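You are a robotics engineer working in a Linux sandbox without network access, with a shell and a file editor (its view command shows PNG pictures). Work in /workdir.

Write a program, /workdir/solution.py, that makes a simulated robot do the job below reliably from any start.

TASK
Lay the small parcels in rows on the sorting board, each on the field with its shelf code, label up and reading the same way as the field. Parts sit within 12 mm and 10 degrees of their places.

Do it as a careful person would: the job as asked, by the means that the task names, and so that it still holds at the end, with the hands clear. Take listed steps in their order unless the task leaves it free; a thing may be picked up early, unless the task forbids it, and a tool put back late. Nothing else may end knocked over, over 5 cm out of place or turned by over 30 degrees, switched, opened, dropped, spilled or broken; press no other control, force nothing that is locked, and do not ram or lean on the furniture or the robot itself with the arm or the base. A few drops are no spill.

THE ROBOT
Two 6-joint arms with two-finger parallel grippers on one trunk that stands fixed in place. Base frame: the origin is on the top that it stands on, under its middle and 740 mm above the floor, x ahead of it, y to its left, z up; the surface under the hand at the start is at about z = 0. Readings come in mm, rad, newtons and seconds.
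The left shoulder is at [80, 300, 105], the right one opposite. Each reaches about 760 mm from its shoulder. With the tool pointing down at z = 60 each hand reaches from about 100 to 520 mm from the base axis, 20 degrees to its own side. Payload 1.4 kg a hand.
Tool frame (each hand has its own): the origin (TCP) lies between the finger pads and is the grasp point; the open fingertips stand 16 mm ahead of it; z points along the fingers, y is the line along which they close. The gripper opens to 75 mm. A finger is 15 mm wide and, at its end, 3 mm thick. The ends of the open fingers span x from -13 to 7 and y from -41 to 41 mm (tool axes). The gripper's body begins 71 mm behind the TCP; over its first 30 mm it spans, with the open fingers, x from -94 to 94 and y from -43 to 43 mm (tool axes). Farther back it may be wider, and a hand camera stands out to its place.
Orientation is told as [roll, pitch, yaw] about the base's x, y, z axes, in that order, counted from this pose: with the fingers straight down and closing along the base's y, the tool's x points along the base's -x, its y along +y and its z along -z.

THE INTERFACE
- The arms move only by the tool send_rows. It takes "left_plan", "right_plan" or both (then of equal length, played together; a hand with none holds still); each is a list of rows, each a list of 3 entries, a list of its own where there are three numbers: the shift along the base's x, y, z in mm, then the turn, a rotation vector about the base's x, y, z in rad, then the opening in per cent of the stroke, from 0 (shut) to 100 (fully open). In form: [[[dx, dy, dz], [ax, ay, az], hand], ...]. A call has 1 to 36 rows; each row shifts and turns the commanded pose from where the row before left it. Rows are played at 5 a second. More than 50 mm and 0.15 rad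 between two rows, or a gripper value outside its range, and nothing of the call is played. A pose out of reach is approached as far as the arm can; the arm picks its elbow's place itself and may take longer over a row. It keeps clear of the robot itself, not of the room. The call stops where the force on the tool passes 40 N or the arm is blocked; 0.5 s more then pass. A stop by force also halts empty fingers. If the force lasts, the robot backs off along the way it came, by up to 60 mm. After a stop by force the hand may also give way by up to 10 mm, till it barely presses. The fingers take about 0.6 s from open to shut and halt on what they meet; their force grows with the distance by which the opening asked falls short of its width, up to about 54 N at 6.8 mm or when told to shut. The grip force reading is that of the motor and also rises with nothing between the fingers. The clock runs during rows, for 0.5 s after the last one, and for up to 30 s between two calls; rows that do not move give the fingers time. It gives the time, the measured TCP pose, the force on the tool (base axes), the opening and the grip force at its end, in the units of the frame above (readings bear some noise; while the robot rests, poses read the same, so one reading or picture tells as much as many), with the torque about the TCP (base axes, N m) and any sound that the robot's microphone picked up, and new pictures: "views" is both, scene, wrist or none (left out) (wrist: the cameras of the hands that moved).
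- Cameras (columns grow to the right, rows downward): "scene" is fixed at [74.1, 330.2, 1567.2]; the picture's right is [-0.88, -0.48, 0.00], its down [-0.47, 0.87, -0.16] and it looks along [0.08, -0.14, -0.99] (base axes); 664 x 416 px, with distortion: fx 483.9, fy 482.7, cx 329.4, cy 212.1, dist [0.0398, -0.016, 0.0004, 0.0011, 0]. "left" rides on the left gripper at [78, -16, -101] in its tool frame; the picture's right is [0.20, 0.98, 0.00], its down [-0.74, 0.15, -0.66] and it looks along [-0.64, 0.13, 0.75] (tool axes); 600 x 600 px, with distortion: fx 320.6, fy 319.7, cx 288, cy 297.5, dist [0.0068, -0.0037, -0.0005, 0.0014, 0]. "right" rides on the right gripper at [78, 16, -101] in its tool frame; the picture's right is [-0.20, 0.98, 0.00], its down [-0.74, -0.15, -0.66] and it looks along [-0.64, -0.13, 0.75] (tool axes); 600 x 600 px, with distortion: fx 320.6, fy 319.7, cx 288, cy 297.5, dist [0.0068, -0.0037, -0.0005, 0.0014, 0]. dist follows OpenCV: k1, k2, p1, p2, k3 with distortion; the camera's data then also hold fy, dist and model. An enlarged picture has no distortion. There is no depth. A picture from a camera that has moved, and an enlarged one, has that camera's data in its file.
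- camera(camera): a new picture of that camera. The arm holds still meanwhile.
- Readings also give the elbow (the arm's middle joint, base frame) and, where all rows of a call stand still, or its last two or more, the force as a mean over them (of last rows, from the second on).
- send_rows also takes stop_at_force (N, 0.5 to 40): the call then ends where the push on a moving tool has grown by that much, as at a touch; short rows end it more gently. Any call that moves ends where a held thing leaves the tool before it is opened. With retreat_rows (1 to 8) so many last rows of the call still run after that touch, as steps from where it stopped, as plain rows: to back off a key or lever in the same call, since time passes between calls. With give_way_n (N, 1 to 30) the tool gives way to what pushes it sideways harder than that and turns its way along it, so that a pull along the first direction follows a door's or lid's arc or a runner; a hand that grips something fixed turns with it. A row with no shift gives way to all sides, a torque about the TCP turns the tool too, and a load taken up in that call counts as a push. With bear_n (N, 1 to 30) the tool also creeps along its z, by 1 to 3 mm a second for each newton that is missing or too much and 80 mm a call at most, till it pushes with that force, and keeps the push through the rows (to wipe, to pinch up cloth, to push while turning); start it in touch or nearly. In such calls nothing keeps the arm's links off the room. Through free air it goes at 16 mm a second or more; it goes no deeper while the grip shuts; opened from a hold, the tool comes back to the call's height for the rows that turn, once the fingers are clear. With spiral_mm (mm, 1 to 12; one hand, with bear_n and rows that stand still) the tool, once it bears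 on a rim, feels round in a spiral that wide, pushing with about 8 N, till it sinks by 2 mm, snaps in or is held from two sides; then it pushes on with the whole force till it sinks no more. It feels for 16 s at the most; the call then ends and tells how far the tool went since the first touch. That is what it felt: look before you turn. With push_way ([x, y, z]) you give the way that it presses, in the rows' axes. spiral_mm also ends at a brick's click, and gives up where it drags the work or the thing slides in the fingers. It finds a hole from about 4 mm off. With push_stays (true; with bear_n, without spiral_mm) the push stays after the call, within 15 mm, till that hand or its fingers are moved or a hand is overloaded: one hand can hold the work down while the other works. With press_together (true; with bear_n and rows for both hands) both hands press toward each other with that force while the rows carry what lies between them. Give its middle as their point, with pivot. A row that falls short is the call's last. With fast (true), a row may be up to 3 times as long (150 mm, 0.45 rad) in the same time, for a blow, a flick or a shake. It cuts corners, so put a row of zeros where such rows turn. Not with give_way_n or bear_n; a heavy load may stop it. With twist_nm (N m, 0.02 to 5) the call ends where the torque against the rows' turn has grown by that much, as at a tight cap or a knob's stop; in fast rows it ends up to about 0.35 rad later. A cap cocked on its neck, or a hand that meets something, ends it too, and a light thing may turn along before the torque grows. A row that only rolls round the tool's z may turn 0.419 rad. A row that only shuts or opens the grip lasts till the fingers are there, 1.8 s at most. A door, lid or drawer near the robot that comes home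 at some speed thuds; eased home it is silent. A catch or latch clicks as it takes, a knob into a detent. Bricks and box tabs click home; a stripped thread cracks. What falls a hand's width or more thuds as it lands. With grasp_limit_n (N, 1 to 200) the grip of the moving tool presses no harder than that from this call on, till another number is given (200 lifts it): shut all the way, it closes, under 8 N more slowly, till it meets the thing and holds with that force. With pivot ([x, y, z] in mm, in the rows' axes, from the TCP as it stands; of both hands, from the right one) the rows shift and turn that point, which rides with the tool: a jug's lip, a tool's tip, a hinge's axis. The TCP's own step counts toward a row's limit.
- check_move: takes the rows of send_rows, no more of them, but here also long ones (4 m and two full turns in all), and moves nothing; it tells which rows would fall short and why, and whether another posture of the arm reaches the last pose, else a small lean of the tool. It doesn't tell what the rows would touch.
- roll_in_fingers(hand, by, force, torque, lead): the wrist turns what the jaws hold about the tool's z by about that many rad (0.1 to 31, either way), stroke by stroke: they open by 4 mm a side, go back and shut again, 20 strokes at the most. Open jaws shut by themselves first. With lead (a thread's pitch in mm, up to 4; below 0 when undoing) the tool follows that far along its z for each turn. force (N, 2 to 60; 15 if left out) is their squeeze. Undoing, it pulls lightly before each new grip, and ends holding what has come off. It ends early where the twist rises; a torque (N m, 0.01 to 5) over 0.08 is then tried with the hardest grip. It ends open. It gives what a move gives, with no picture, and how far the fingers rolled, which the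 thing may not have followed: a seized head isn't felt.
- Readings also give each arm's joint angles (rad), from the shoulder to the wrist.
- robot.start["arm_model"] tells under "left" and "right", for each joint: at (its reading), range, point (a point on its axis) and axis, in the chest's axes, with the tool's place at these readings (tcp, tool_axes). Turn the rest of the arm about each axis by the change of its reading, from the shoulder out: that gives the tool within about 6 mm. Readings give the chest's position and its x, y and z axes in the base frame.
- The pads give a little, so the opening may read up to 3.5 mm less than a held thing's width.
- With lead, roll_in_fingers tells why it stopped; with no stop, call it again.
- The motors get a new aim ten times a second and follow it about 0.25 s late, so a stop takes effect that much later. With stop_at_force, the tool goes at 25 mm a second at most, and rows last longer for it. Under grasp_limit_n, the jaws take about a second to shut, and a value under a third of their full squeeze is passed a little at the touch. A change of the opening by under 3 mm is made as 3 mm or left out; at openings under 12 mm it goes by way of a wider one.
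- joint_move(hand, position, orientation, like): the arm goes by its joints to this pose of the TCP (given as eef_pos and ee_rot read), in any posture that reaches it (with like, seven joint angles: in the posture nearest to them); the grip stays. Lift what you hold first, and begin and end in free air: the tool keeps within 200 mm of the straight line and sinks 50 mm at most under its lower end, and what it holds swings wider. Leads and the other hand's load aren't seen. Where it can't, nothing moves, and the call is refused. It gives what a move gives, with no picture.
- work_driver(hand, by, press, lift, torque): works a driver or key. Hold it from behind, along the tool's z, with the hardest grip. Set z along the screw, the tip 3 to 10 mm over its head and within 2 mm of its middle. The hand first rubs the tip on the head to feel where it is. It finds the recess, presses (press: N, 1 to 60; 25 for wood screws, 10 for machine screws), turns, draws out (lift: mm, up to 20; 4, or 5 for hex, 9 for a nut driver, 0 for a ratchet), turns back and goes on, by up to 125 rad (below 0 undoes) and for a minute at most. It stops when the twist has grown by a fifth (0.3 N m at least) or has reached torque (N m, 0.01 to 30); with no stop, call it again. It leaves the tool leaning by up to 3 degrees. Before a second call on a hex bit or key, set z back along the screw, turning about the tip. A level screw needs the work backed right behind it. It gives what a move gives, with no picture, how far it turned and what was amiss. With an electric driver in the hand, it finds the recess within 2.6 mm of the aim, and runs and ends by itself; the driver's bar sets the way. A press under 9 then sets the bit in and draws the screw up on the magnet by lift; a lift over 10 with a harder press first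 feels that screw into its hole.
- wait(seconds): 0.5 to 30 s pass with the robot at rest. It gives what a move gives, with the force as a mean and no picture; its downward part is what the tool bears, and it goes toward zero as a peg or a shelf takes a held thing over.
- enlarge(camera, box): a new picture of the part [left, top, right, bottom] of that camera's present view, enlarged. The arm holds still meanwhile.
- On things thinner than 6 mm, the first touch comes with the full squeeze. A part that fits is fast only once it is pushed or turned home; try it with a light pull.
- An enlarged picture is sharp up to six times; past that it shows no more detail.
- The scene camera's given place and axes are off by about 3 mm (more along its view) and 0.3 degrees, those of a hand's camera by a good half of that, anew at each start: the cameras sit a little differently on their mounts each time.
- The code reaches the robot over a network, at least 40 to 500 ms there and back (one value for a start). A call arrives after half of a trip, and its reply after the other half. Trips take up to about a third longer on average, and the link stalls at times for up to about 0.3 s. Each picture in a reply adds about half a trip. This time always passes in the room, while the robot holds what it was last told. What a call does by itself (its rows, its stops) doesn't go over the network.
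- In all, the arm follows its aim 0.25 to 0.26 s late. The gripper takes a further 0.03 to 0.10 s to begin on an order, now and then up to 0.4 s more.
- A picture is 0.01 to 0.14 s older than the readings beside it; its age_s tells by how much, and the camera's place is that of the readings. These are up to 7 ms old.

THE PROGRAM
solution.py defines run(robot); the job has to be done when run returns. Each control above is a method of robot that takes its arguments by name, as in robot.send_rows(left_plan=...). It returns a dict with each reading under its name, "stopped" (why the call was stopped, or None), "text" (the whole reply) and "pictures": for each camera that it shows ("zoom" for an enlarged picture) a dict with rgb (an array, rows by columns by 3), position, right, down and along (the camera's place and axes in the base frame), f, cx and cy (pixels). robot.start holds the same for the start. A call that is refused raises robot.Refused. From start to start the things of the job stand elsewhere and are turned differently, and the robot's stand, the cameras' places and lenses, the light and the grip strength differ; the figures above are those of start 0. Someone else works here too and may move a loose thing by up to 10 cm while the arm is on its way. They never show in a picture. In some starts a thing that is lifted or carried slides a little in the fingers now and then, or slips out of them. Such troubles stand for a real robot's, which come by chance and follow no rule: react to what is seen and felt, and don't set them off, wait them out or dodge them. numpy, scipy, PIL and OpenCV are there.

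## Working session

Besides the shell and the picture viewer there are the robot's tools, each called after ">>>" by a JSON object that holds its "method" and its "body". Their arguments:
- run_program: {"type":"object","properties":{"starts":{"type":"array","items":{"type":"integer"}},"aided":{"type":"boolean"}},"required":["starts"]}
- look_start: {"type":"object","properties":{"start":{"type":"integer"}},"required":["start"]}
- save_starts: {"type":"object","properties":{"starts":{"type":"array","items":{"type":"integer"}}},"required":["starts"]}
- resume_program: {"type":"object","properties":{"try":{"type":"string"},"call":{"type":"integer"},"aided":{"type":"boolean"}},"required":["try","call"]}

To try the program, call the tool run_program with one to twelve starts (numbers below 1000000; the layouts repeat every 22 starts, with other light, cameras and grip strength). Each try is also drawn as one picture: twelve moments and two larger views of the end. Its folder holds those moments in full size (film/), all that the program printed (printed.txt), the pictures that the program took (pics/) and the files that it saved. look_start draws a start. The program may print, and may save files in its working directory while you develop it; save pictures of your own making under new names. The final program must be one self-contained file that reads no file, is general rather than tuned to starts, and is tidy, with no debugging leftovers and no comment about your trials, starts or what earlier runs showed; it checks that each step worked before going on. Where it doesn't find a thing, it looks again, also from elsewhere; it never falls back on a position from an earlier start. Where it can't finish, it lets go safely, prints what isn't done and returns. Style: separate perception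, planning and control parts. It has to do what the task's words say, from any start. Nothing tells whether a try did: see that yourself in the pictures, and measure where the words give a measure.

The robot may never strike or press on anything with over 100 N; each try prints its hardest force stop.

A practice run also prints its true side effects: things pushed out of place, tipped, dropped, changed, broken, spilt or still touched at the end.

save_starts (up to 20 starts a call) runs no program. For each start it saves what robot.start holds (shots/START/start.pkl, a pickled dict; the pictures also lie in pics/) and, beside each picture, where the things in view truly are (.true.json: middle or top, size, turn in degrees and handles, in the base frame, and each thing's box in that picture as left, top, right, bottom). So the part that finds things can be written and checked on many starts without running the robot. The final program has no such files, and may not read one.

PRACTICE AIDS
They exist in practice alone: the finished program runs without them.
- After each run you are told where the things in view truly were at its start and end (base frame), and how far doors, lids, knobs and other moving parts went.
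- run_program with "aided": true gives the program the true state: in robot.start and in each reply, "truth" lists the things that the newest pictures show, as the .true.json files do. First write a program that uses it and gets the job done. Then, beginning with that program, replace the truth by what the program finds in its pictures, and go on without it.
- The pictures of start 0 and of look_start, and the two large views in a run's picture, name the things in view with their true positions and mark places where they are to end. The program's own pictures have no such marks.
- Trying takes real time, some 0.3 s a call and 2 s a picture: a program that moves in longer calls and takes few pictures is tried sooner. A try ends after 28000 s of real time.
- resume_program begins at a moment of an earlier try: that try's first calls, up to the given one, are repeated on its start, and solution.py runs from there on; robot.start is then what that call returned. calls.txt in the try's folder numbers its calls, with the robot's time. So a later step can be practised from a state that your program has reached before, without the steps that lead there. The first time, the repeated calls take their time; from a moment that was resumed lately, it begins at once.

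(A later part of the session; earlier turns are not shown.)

>>> {"method": "run_program", "body": {"starts": [3,4,6,7,8,9,13,14,16,17,18,19], "aided": true}}

```text
start 3: the program ran to its end; ended at 76 s after 79 calls; force stops 0; side effects: none; picture: runs/011_start3/film.png
truly, at the start (base frame, mm): small parcel middle [374.0, 405.0, 25.0], turned -88.0 degrees; small parcel middle [152.0, -291.0, 21.0], turned -9.0 degrees; small parcel middle [193.0, 592.0, 27.0], turned 147.0 degrees; small parcel middle [273.0, -161.0, 27.0], turned -180.0 degrees; small parcel middle [428.0, 480.0, 23.0], turned -82.0 degrees; small parcel middle [388.0, -404.0, 20.0], turned 104.0 degrees; small parcel middle [288.0, 484.0, 17.0], turned 90.0 degrees; small parcel middle [238.0, 398.0, 27.0], turned 0.0 degrees; small parcel middle [405.0, -283.0, 19.0], turned -65.0 degrees; small parcel middle [114.0, -87.0, 24.0], turned 176.0 degrees; small parcel middle [370.0, 607.0, 16.0], turned -48.0 degrees; small parcel middle [270.0, -317.0, 22.0], turned 7.0 degrees; star plate middle [275.0, 995.0, 11.0], turned 90.0 degrees
truly, at the end (base frame, mm): small parcel middle [374.0, 405.0, 25.0], turned -88.0 degrees; small parcel middle [152.0, -291.0, 21.0], turned -9.0 degrees; small parcel middle [193.0, 592.0, 27.0], turned 147.0 degrees; small parcel middle [273.0, -161.0, 27.0], turned -180.0 degrees; small parcel middle [428.0, 480.0, 23.0], turned -82.0 degrees; small parcel middle [388.0, -404.0, 20.0], turned 104.0 degrees; small parcel middle [288.0, 484.0, 17.0], turned 90.0 degrees; small parcel middle [238.0, 398.0, 27.0], turned 0.0 degrees; small parcel middle [405.0, -283.0, 19.0], turned -65.0 degrees; small parcel middle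 [114.0, -87.0, 24.0], turned 176.0 degrees; small parcel middle [370.0, 607.0, 16.0], turned -48.0 degrees; small parcel middle [270.0, -317.0, 22.0], turned 7.0 degrees
Looking again: the board's fields can't be made out.
Looking again: the board's fields can't be made out.
Looking again: the board's fields can't be made out.
Nothing is done: the board wasn't found.

start 4: the program ran to its end; ended at 773 s after 371 calls; force stops 0; side effects: none; picture: runs/011_start4/film.png
truly, at the start (base frame, mm): small parcel middle [365.0, 106.0, 25.0], turned -88.0 degrees; small parcel middle [285.0, -643.0, 21.0], turned 118.0 degrees; small parcel middle [234.0, 312.0, 27.0], turned -18.0 degrees; small parcel middle [366.0, -416.0, 27.0], turned -63.0 degrees; small parcel middle [368.0, 215.0, 23.0], turned -88.0 degrees; small parcel middle [359.0, -515.0, 20.0], turned 78.0 degrees; small parcel middle [68.0, 128.0, 17.0], turned 76.0 degrees; small parcel middle [192.0, 96.0, 27.0], turned 85.0 degrees; small parcel middle [412.0, -682.0, 19.0], turned -147.0 degrees; small parcel middle [238.0, -515.0, 24.0], turned 156.0 degrees; small parcel middle [380.0, 345.0, 16.0], turned -133.0 degrees; small parcel middle [127.0, -532.0, 22.0], turned 50.0 degrees
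truly, at the end (base frame, mm): small parcel middle [236.0, -348.0, 30.0], turned 89.0 degrees; small parcel middle [235.0, -278.0, 26.0], turned 90.0 degrees; small parcel middle [235.0, -207.0, 32.0], turned 90.0 degrees; small parcel middle [235.0, -134.0, 23.0], turned 90.0 degrees; small parcel middle [235.0, -65.0, 28.0], turned 90.0 degrees; small parcel middle [235.0, 8.0, 25.0], turned 90.0 degrees; small parcel middle [374.0, -348.0, 22.0], turned 90.0 degrees; small parcel middle [386.0, -278.0, 28.0], turned 90.0 degrees; small parcel middle [375.0, -206.0, 24.0], turned 90.0 degrees; small parcel middle [375.0, -134.0, 29.0], turned 89.0 degrees; small parcel middle [376.0, -64.0, 21.0], turned 90.0 degrees; small parcel middle [375.0, 6.0, 27.0], turned 90.0 degrees; star plate middle [275.0, 695.0, 11.0], turned 90.0 degrees
Looking again: a parcel has moved from under the hand.
Looking again: a parcel can't be set down.
Every parcel lies on its field.

start 6: the program ran to its end; ended at 626 s after 315 calls; force stops 0; side effects: none; picture: runs/011_start6/film.png
truly, at the start (base frame, mm): small parcel middle [381.0, 118.0, 25.0], turned -89.0 degrees; small parcel middle [253.0, -608.0, 21.0], turned 90.0 degrees; small parcel middle [181.0, 321.0, 27.0], turned -13.0 degrees; small parcel middle [400.0, -438.0, 27.0], turned -180.0 degrees; small parcel middle [347.0, 201.0, 23.0], turned -86.0 degrees; small parcel middle [415.0, -534.0, 20.0], turned 98.0 degrees; small parcel middle [46.0, 143.0, 17.0], turned -107.0 degrees; small parcel middle [187.0, 82.0, 27.0], turned 55.0 degrees; small parcel middle [418.0, -648.0, 19.0], turned -163.0 degrees; small parcel middle [259.0, -431.0, 24.0], turned -74.0 degrees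; small parcel middle [341.0, 327.0, 16.0], turned -23.0 degrees; small parcel middle [191.0, -521.0, 22.0], turned 104.0 degrees; star plate middle [275.0, 695.0, 11.0], turned 90.0 degrees
truly, at the end (base frame, mm): small parcel middle [236.0, -348.0, 30.0], turned 89.0 degrees; small parcel middle [237.0, -276.0, 26.0], turned 90.0 degrees; small parcel middle [235.0, -206.0, 32.0], turned 90.0 degrees; small parcel middle [234.0, -135.0, 23.0], turned 90.0 degrees; small parcel middle [236.0, -65.0, 28.0], turned 89.0 degrees; small parcel middle [234.0, 7.0, 25.0], turned 89.0 degrees; small parcel middle [374.0, -348.0, 22.0], turned 92.0 degrees; small parcel middle [377.0, -277.0, 28.0], turned 90.0 degrees; small parcel middle [377.0, -206.0, 24.0], turned 90.0 degrees; small parcel middle [374.0, -136.0, 29.0], turned 90.0 degrees; small parcel middle [375.0, -65.0, 21.0], turned 89.0 degrees; small parcel middle [374.0, 7.0, 27.0], turned 89.0 degrees; star plate middle [275.0, 695.0, 11.0], turned 90.0 degrees; trolley wheel middle [215.0, 835.0, 14.0], turned 90.0 degrees
Looking again: a parcel has moved from under the hand.
Every parcel lies on its field.

start 7: the program ran to its end; ended at 712 s after 382 calls; force stops 0; side effects: none; picture: runs/011_start7/film.png
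truly, at the start (base frame, mm): small parcel middle [426.0, 111.0, 25.0], turned 94.0 degrees; small parcel middle [308.0, -613.0, 21.0], turned 77.0 degrees; small parcel middle [269.0, 308.0, 27.0], turned 60.0 degrees; small parcel middle [376.0, -426.0, 27.0], turned -69.0 degrees; small parcel middle [396.0, 233.0, 23.0], turned -87.0 degrees; small parcel middle [411.0, -525.0, 20.0], turned 86.0 degrees; small parcel middle [172.0, 219.0, 17.0], turned 94.0 degrees; small parcel middle [185.0, 109.0, 27.0], turned 49.0 degrees; small parcel middle [439.0, -676.0, 19.0], turned -150.0 degrees; small parcel middle [272.0, -478.0, 24.0], turned 179.0 degrees; small parcel middle [405.0, 341.0, 16.0], turned -128.0 degrees; small parcel middle [69.0, -509.0, 22.0], turned 132.0 degrees; star plate middle [275.0, 695.0, 11.0], turned 90.0 degrees
truly, at the end (base frame, mm): small parcel middle [235.0, -349.0, 30.0], turned 90.0 degrees; small parcel middle [236.0, -276.0, 26.0], turned 90.0 degrees; small parcel middle [234.0, -207.0, 32.0], turned 90.0 degrees; small parcel middle [236.0, -134.0, 23.0], turned 90.0 degrees; small parcel middle [236.0, -64.0, 28.0], turned 90.0 degrees; small parcel middle [233.0, 9.0, 25.0], turned 90.0 degrees; small parcel middle [377.0, -348.0, 22.0], turned 91.0 degrees; small parcel middle [377.0, -278.0, 28.0], turned 89.0 degrees; small parcel middle [375.0, -206.0, 24.0], turned 90.0 degrees; small parcel middle [378.0, -134.0, 29.0], turned 90.0 degrees; small parcel middle [376.0, -64.0, 21.0], turned 90.0 degrees; small parcel middle [376.0, 7.0, 27.0], turned 90.0 degrees; star plate middle [275.0, 695.0, 11.0], turned 90.0 degrees; trolley wheel middle [215.0, 835.0, 14.0], turned 90.0 degrees
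Looking again: the left arm didn't get through (stopped in row 5 (left hand): the held thing left the tool; the commanded pose is now the measured one).
Looking again: the left arm didn't get through (stopped in row 7 (left hand): the held thing left the tool; the commanded pose is now the measured one).
Looking again: a parcel has moved from under the hand.
Every parcel lies on its field.

start 8: the program ran to its end; ended at 44 s after 73 calls; force stops 0; side effects: none; picture: runs/011_start8/film.png
truly, at the start (base frame, mm): small parcel middle [404.0, 385.0, 25.0], turned 89.0 degrees; small parcel middle [251.0, -371.0, 21.0], turned -42.0 degrees; small parcel middle [208.0, 533.0, 27.0], turned -64.0 degrees; small parcel middle [410.0, -121.0, 27.0], turned -123.0 degrees; small parcel middle [358.0, 479.0, 23.0], turned -110.0 degrees; small parcel middle [278.0, -238.0, 20.0], turned 87.0 degrees; small parcel middle [316.0, 680.0, 17.0], turned -84.0 degrees; small parcel middle [188.0, 396.0, 27.0], turned 0.0 degrees; small parcel middle [413.0, -315.0, 19.0], turned -133.0 degrees; small parcel middle [271.0, -143.0, 24.0], turned -91.0 degrees; small parcel middle [420.0, 568.0, 16.0], turned -88.0 degrees; small parcel middle [102.0, -90.0, 22.0], turned -148.0 degrees
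truly, at the end (base frame, mm): small parcel middle [404.0, 385.0, 25.0], turned 89.0 degrees; small parcel middle [251.0, -371.0, 21.0], turned -42.0 degrees; small parcel middle [208.0, 533.0, 27.0], turned -64.0 degrees; small parcel middle [410.0, -121.0, 27.0], turned -123.0 degrees; small parcel middle [358.0, 479.0, 23.0], turned -110.0 degrees; small parcel middle [278.0, -238.0, 20.0], turned 87.0 degrees; small parcel middle [316.0, 680.0, 17.0], turned -84.0 degrees; small parcel middle [188.0, 396.0, 27.0], turned 0.0 degrees; small parcel middle [413.0, -315.0, 19.0], turned -133.0 degrees; small parcel middle [271.0, -143.0, 24.0], turned -91.0 degrees; small parcel middle [420.0, 568.0, 16.0], turned -88.0 degrees; small parcel middle [102.0, -90.0, 22.0], turned -148.0 degrees
Looking again: the board's fields can't be made out.
Looking again: the board's fields can't be made out.
Looking again: the board's fields can't be made out.
Nothing is done: the board wasn't found.

start 9: the program ran to its end; ended at 701 s after 344 calls; force stops 0; side effects: none; picture: runs/011_start9/film.png
truly, at the start (base frame, mm): small parcel middle [400.0, 303.0, 25.0], turned -83.0 degrees; small parcel middle [193.0, -441.0, 21.0], turned 7.0 degrees; small parcel middle [183.0, 537.0, 27.0], turned -6.0 degrees; small parcel middle [292.0, -233.0, 27.0], turned 94.0 degrees; small parcel middle [419.0, 421.0, 23.0], turned -61.0 degrees; small parcel middle [415.0, -299.0, 20.0], turned -172.0 degrees; small parcel middle [264.0, 405.0, 17.0], turned -115.0 degrees; small parcel middle [225.0, 312.0, 27.0], turned 76.0 degrees; small parcel middle [368.0, -415.0, 19.0], turned -119.0 degrees; small parcel middle [176.0, -230.0, 24.0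], turned -81.0 degrees; small parcel middle [340.0, 544.0, 16.0], turned 5.0 degrees; small parcel middle [234.0, -317.0, 22.0], turned 110.0 degrees
truly, at the end (base frame, mm): small parcel middle [235.0, -149.0, 30.0], turned 90.0 degrees; small parcel middle [234.0, -80.0, 26.0], turned 91.0 degrees; small parcel middle [236.0, -6.0, 32.0], turned 90.0 degrees; small parcel middle [236.0, 69.0, 23.0], turned 91.0 degrees; small parcel middle [236.0, 138.0, 28.0], turned 91.0 degrees; small parcel middle [237.0, 207.0, 25.0], turned 90.0 degrees; small parcel middle [377.0, -148.0, 22.0], turned 90.0 degrees; small parcel middle [375.0, -77.0, 28.0], turned 90.0 degrees; small parcel middle [378.0, -7.0, 24.0], turned 90.0 degrees; small parcel middle [376.0, 64.0, 29.0], turned 88.0 degrees; small parcel middle [379.0, 135.0, 21.0], turned 90.0 degrees; small parcel middle [377.0, 210.0, 27.0], turned 89.0 degrees
Every parcel lies on its field.

start 13: the program ran to its end; ended at 732 s after 391 calls; force stops 0; side effects: none; picture: runs/011_start13/film.png
truly, at the start (base frame, mm): small parcel middle [422.0, 106.0, 25.0], turned 84.0 degrees; small parcel middle [265.0, -630.0, 21.0], turned 100.0 degrees; small parcel middle [211.0, 311.0, 27.0], turned 170.0 degrees; small parcel middle [275.0, -440.0, 27.0], turned -135.0 degrees; small parcel middle [330.0, 358.0, 23.0], turned -69.0 degrees; small parcel middle [428.0, -519.0, 20.0], turned 100.0 degrees; small parcel middle [141.0, 133.0, 17.0], turned 140.0 degrees; small parcel middle [265.0, 100.0, 27.0], turned 66.0 degrees; small parcel middle [396.0, -599.0, 19.0], turned 93.0 degrees; small parcel middle [94.0, -471.0, 24.0], turned 115.0 degrees; small parcel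 middle [393.0, 229.0, 16.0], turned -53.0 degrees; small parcel middle [386.0, -707.0, 22.0], turned 137.0 degrees; star plate middle [275.0, 695.0, 11.0], turned 90.0 degrees
truly, at the end (base frame, mm): small parcel middle [238.0, -348.0, 30.0], turned 90.0 degrees; small parcel middle [240.0, -276.0, 26.0], turned 90.0 degrees; small parcel middle [235.0, -206.0, 32.0], turned 90.0 degrees; small parcel middle [236.0, -133.0, 23.0], turned 90.0 degrees; small parcel middle [235.0, -63.0, 28.0], turned 90.0 degrees; small parcel middle [233.0, 10.0, 25.0], turned 90.0 degrees; small parcel middle [380.0, -348.0, 22.0], turned 90.0 degrees; small parcel middle [381.0, -278.0, 28.0], turned 90.0 degrees; small parcel middle [379.0, -203.0, 24.0], turned 90.0 degrees; small parcel middle [375.0, -135.0, 29.0], turned 90.0 degrees; small parcel middle [377.0, -62.0, 21.0], turned 90.0 degrees; small parcel middle [377.0, 8.0, 27.0], turned 91.0 degrees; star plate middle [275.0, 695.0, 11.0], turned 90.0 degrees; trolley wheel middle [215.0, 835.0, 14.0], turned 90.0 degrees
Looking again: the right arm didn't get through.
Looking again: parking was stopped (right hand out of reach, approached as far as the arm can).
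Looking again: the fingers can't get down beside a parcel.
Looking again: the right arm didn't get through (right hand out of reach, approached as far as the arm can).
Looking again: the right arm didn't get through.
Looking again: the right arm didn't get through.
Every parcel lies on its field.

start 14: the program ran to its end; ended at 678 s after 309 calls; force stops 0; side effects: none; picture: runs/011_start14/film.png
truly, at the start (base frame, mm): small parcel middle [381.0, 397.0, 25.0], turned 96.0 degrees; small parcel middle [200.0, -278.0, 21.0], turned -119.0 degrees; small parcel middle [66.0, 618.0, 27.0], turned -80.0 degrees; small parcel middle [278.0, -114.0, 27.0], turned -40.0 degrees; small parcel middle [393.0, 511.0, 23.0], turned -110.0 degrees; small parcel middle [414.0, -177.0, 20.0], turned -35.0 degrees; small parcel middle [151.0, 476.0, 17.0], turned -123.0 degrees; small parcel middle [227.0, 381.0, 27.0], turned 0.0 degrees; small parcel middle [373.0, -387.0, 19.0], turned -95.0 degrees; small parcel middle [231.0, -186.0, 24.0], turned -91.0 degrees; small parcel middle [384.0, 615.0, 16.0], turned -116.0 degrees; small parcel middle [248.0, -417.0, 22.0], turned -85.0 degrees
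truly, at the end (base frame, mm): small parcel middle [236.0, -47.0, 30.0], turned 91.0 degrees; small parcel middle [235.0, 24.0, 26.0], turned 91.0 degrees; small parcel middle [234.0, 95.0, 32.0], turned 90.0 degrees; small parcel middle [236.0, 165.0, 23.0], turned 90.0 degrees; small parcel middle [235.0, 236.0, 28.0], turned 89.0 degrees; small parcel middle [235.0, 307.0, 25.0], turned 91.0 degrees; small parcel middle [375.0, -48.0, 22.0], turned 90.0 degrees; small parcel middle [378.0, 24.0, 28.0], turned 90.0 degrees; small parcel middle [377.0, 95.0, 24.0], turned 90.0 degrees; small parcel middle [376.0, 166.0, 29.0], turned 90.0 degrees; small parcel middle [378.0, 236.0, 21.0], turned 90.0 degrees; small parcel middle [376.0, 309.0, 27.0], turned 91.0 degrees
Every parcel lies on its field.

start 16: the program ran to its end; ended at 820 s after 427 calls; force stops 0; side effects: none; picture: runs/011_start16/film.png
truly, at the start (base frame, mm): small parcel middle [414.0, 206.0, 25.0], turned 110.0 degrees; small parcel middle [232.0, -563.0, 21.0], turned 149.0 degrees; small parcel middle [240.0, 425.0, 27.0], turned 92.0 degrees; small parcel middle [341.0, -319.0, 27.0], turned -180.0 degrees; small parcel middle [405.0, 300.0, 23.0], turned 98.0 degrees; small parcel middle [394.0, -422.0, 20.0], turned -79.0 degrees; small parcel middle [273.0, 333.0, 17.0], turned 108.0 degrees; small parcel middle [200.0, 204.0, 27.0], turned 97.0 degrees; small parcel middle [369.0, -535.0, 19.0], turned -154.0 degrees; small parcel middle [207.0, -356.0, 24.0], turned -88.0 degrees; small parcel middle [425.0, 435.0, 16.0], turned -48.0 degrees; small parcel middle [219.0, -442.0, 22.0], turned 74.0 degrees
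truly, at the end (base frame, mm): small parcel middle [238.0, -250.0, 30.0], turned 90.0 degrees; small parcel middle [236.0, -179.0, 26.0], turned 90.0 degrees; small parcel middle [237.0, -108.0, 32.0], turned 90.0 degrees; small parcel middle [236.0, -33.0, 23.0], turned 90.0 degrees; small parcel middle [236.0, 39.0, 28.0], turned 90.0 degrees; small parcel middle [235.0, 108.0, 25.0], turned 90.0 degrees; small parcel middle [376.0, -248.0, 22.0], turned 90.0 degrees; small parcel middle [378.0, -176.0, 28.0], turned 90.0 degrees; small parcel middle [377.0, -104.0, 24.0], turned 90.0 degrees; small parcel middle [376.0, -33.0, 29.0], turned 90.0 degrees; small parcel middle [378.0, 37.0, 21.0], turned 90.0 degrees; small parcel middle [378.0, 109.0, 27.0], turned 90.0 degrees
Looking again: the left arm didn't get through (stopped in row 7 (left hand): the held thing left the tool; the commanded pose is now the measured one).
Looking again: the left arm didn't get through (stopped in row 7 (left hand): the held thing left the tool; the commanded pose is now the measured one).
Looking again: the right arm didn't get through (stopped in row 5 (right hand): the held thing left the tool; the commanded pose is now the measured one).
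Every parcel lies on its field.

start 17: the program ran to its end; ended at 665 s after 274 calls; force stops 0; side effects: none; picture: runs/011_start17/film.png
truly, at the start (base frame, mm): small parcel middle [373.0, 88.0, 25.0], turned 102.0 degrees; small parcel middle [183.0, -631.0, 21.0], turned -47.0 degrees; small parcel middle [152.0, 321.0, 27.0], turned -172.0 degrees; small parcel middle [407.0, -424.0, 27.0], turned -88.0 degrees; small parcel middle [397.0, 222.0, 23.0], turned 9.0 degrees; small parcel middle [402.0, -536.0, 20.0], turned 101.0 degrees; small parcel middle [205.0, 183.0, 17.0], turned -78.0 degrees; small parcel middle [144.0, 89.0, 27.0], turned 76.0 degrees; small parcel middle [419.0, -665.0, 19.0], turned 41.0 degrees; small parcel middle [149.0, -429.0, 24.0], turned -153.0 degrees; small parcel middle [370.0, 361.0, 16.0], turned -110.0 degrees; small parcel middle [261.0, -471.0, 22.0], turned 77.0 degrees; star plate middle [275.0, 695.0, 11.0], turned 90.0 degrees
truly, at the end (base frame, mm): small parcel middle [235.0, -349.0, 30.0], turned 90.0 degrees; small parcel middle [236.0, -277.0, 26.0], turned 91.0 degrees; small parcel middle [152.0, 321.0, 27.0], turned -172.0 degrees; small parcel middle [235.0, -135.0, 23.0], turned 90.0 degrees; small parcel middle [235.0, -64.0, 28.0], turned 90.0 degrees; small parcel middle [235.0, 8.0, 25.0], turned 90.0 degrees; small parcel middle [376.0, -348.0, 22.0], turned 90.0 degrees; small parcel middle [377.0, -278.0, 28.0], turned 90.0 degrees; small parcel middle [375.0, -205.0, 24.0], turned 90.0 degrees; small parcel middle [376.0, -136.0, 29.0], turned 90.0 degrees; small parcel middle [376.0, -64.0, 21.0], turned 89.0 degrees; small parcel middle [376.0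, 7.0, 27.0], turned 90.0 degrees; star plate middle [275.0, 695.0, 11.0], turned 90.0 degrees; trolley wheel middle [215.0, 835.0, 14.0], turned 90.0 degrees
Not done: 8-3.

start 18: the program ran to its end; ended at 675 s after 321 calls; force stops 0; side effects: none; picture: runs/011_start18/film.png
truly, at the start (base frame, mm): small parcel middle [372.0, 134.0, 25.0], turned 95.0 degrees; small parcel middle [178.0, -559.0, 21.0], turned 106.0 degrees; small parcel middle [167.0, 334.0, 27.0], turned -78.0 degrees; small parcel middle [407.0, -413.0, 27.0], turned -180.0 degrees; small parcel middle [406.0, 241.0, 23.0], turned -128.0 degrees; small parcel middle [320.0, -535.0, 20.0], turned -34.0 degrees; small parcel middle [269.0, 292.0, 17.0], turned 160.0 degrees; small parcel middle [190.0, 149.0, 27.0], turned -42.0 degrees; small parcel middle [294.0, -408.0, 19.0], turned 2.0 degrees; small parcel middle [204.0, -427.0, 24.0], turned 20.0 degrees; small parcel middle [401.0, 367.0, 16.0], turned 128.0 degrees; small parcel middle [359.0, -654.0, 22.0], turned -114.0 degrees
truly, at the end (base frame, mm): small parcel middle [234.0, -300.0, 30.0], turned 90.0 degrees; small parcel middle [238.0, -228.0, 26.0], turned 90.0 degrees; small parcel middle [236.0, -159.0, 32.0], turned 89.0 degrees; small parcel middle [236.0, -86.0, 23.0], turned 89.0 degrees; small parcel middle [235.0, -14.0, 28.0], turned 90.0 degrees; small parcel middle [234.0, 57.0, 25.0], turned 90.0 degrees; small parcel middle [377.0, -298.0, 22.0], turned 90.0 degrees; small parcel middle [380.0, -226.0, 28.0], turned 90.0 degrees; small parcel middle [377.0, -156.0, 24.0], turned 90.0 degrees; small parcel middle [373.0, -84.0, 29.0], turned 91.0 degrees; small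 parcel middle [375.0, -14.0, 21.0], turned 90.0 degrees; small parcel middle [378.0, 58.0, 27.0], turned 91.0 degrees; star plate middle [275.0, 745.0, 11.0], turned 90.0 degrees
Looking again: the right arm didn't get through (stopped in row 3 (right hand): the held thing left the tool; the commanded pose is now the measured one).
Every parcel lies on its field.

start 19: the program ran to its end; ended at 685 s after 344 calls; force stops 0; side effects: none; picture: runs/011_start19/film.png
truly, at the start (base frame, mm): small parcel middle [372.0, 455.0, 25.0], turned 98.0 degrees; small parcel middle [262.0, -369.0, 21.0], turned 151.0 degrees; small parcel middle [430.0, 620.0, 27.0], turned -100.0 degrees; small parcel middle [315.0, -138.0, 27.0], turned -86.0 degrees; small parcel middle [305.0, 562.0, 23.0], turned 94.0 degrees; small parcel middle [402.0, -268.0, 20.0], turned 94.0 degrees; small parcel middle [118.0, 668.0, 17.0], turned 94.0 degrees; small parcel middle [199.0, 396.0, 27.0], turned 90.0 degrees; small parcel middle [401.0, -358.0, 19.0], turned -100.0 degrees; small parcel middle [142.0, -146.0, 24.0], turned -110.0 degrees; small parcel middle [170.0, 512.0, 16.0], turned -107.0 degrees; small parcel middle [266.0, -259.0, 22.0], turned -95.0 degrees; star plate middle [275.0, 995.0, 11.0], turned 90.0 degrees
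truly, at the end (base frame, mm): small parcel middle [235.0, -47.0, 30.0], turned 90.0 degrees; small parcel middle [237.0, 25.0, 26.0], turned 90.0 degrees; small parcel middle [233.0, 93.0, 32.0], turned 90.0 degrees; small parcel middle [236.0, 164.0, 23.0], turned 90.0 degrees; small parcel middle [235.0, 237.0, 28.0], turned 89.0 degrees; small parcel middle [235.0, 309.0, 25.0], turned 90.0 degrees; small parcel middle [376.0, -48.0, 22.0], turned 90.0 degrees; small parcel middle [378.0, 21.0, 28.0], turned 90.0 degrees; small parcel middle [377.0, 95.0, 24.0], turned 90.0 degrees; small parcel middle [378.0, 166.0, 29.0], turned 90.0 degrees; small parcel middle [377.0, 236.0, 21.0], turned 90.0 degrees; small parcel middle [375.0, 307.0, 27.0], turned 90.0 degrees
Looking again: the left arm didn't get through (stopped in row 22 (left hand): the held thing left the tool; the commanded pose is now the measured one).
Looking again: a parcel isn't where it was expected.
Every parcel lies on its field.
```

```bash
cd /workdir; ls; wc -l src/*.py; ls dev runs
```

```text
dev
pics
runs
shots
solution.py
src
start0
tmp
   121 src/00_geometry.py
   151 src/05_robot.py
   277 src/10_views.py
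   186 src/20_table.py
   136 src/25_reading.py
   115 src/30_labels.py
   130 src/35_outlines.py
   279 src/40_scene.py
   283 src/50_planning.py
   117 src/60_control.py
   306 src/70_job.py
  2101 total
dev:
build.sh
debug.py
ed.py
exp1.py
exp2.py
exp3.py
grab_views.py
kin0.py
load.py
mont.py
pics.py
plot.py
rep.py
t_all_labels.py
t_box.py
t_cal.py
t_guard.py
t_guard2.py
t_guard3.py
t_guard4.py
t_guard5.py
t_lab.py
t_loc.py
t_plan.py
t_plan2.py
t_replay.py
tr.sh
v0.py

runs:
002_start1
003_start0
004_start0
005_start0
006_start0
007_start10
007_start15
007_start2
007_start5
008_start0
009_start1
009_start10
009_start11
009_start12
009_start15
009_start2
009_start22
009_start5
010_start0
011_start13
011_start14
011_start16
011_start17
011_start18
011_start19
011_start3
011_start4
011_start6
011_start7
011_start8
011_start9
```

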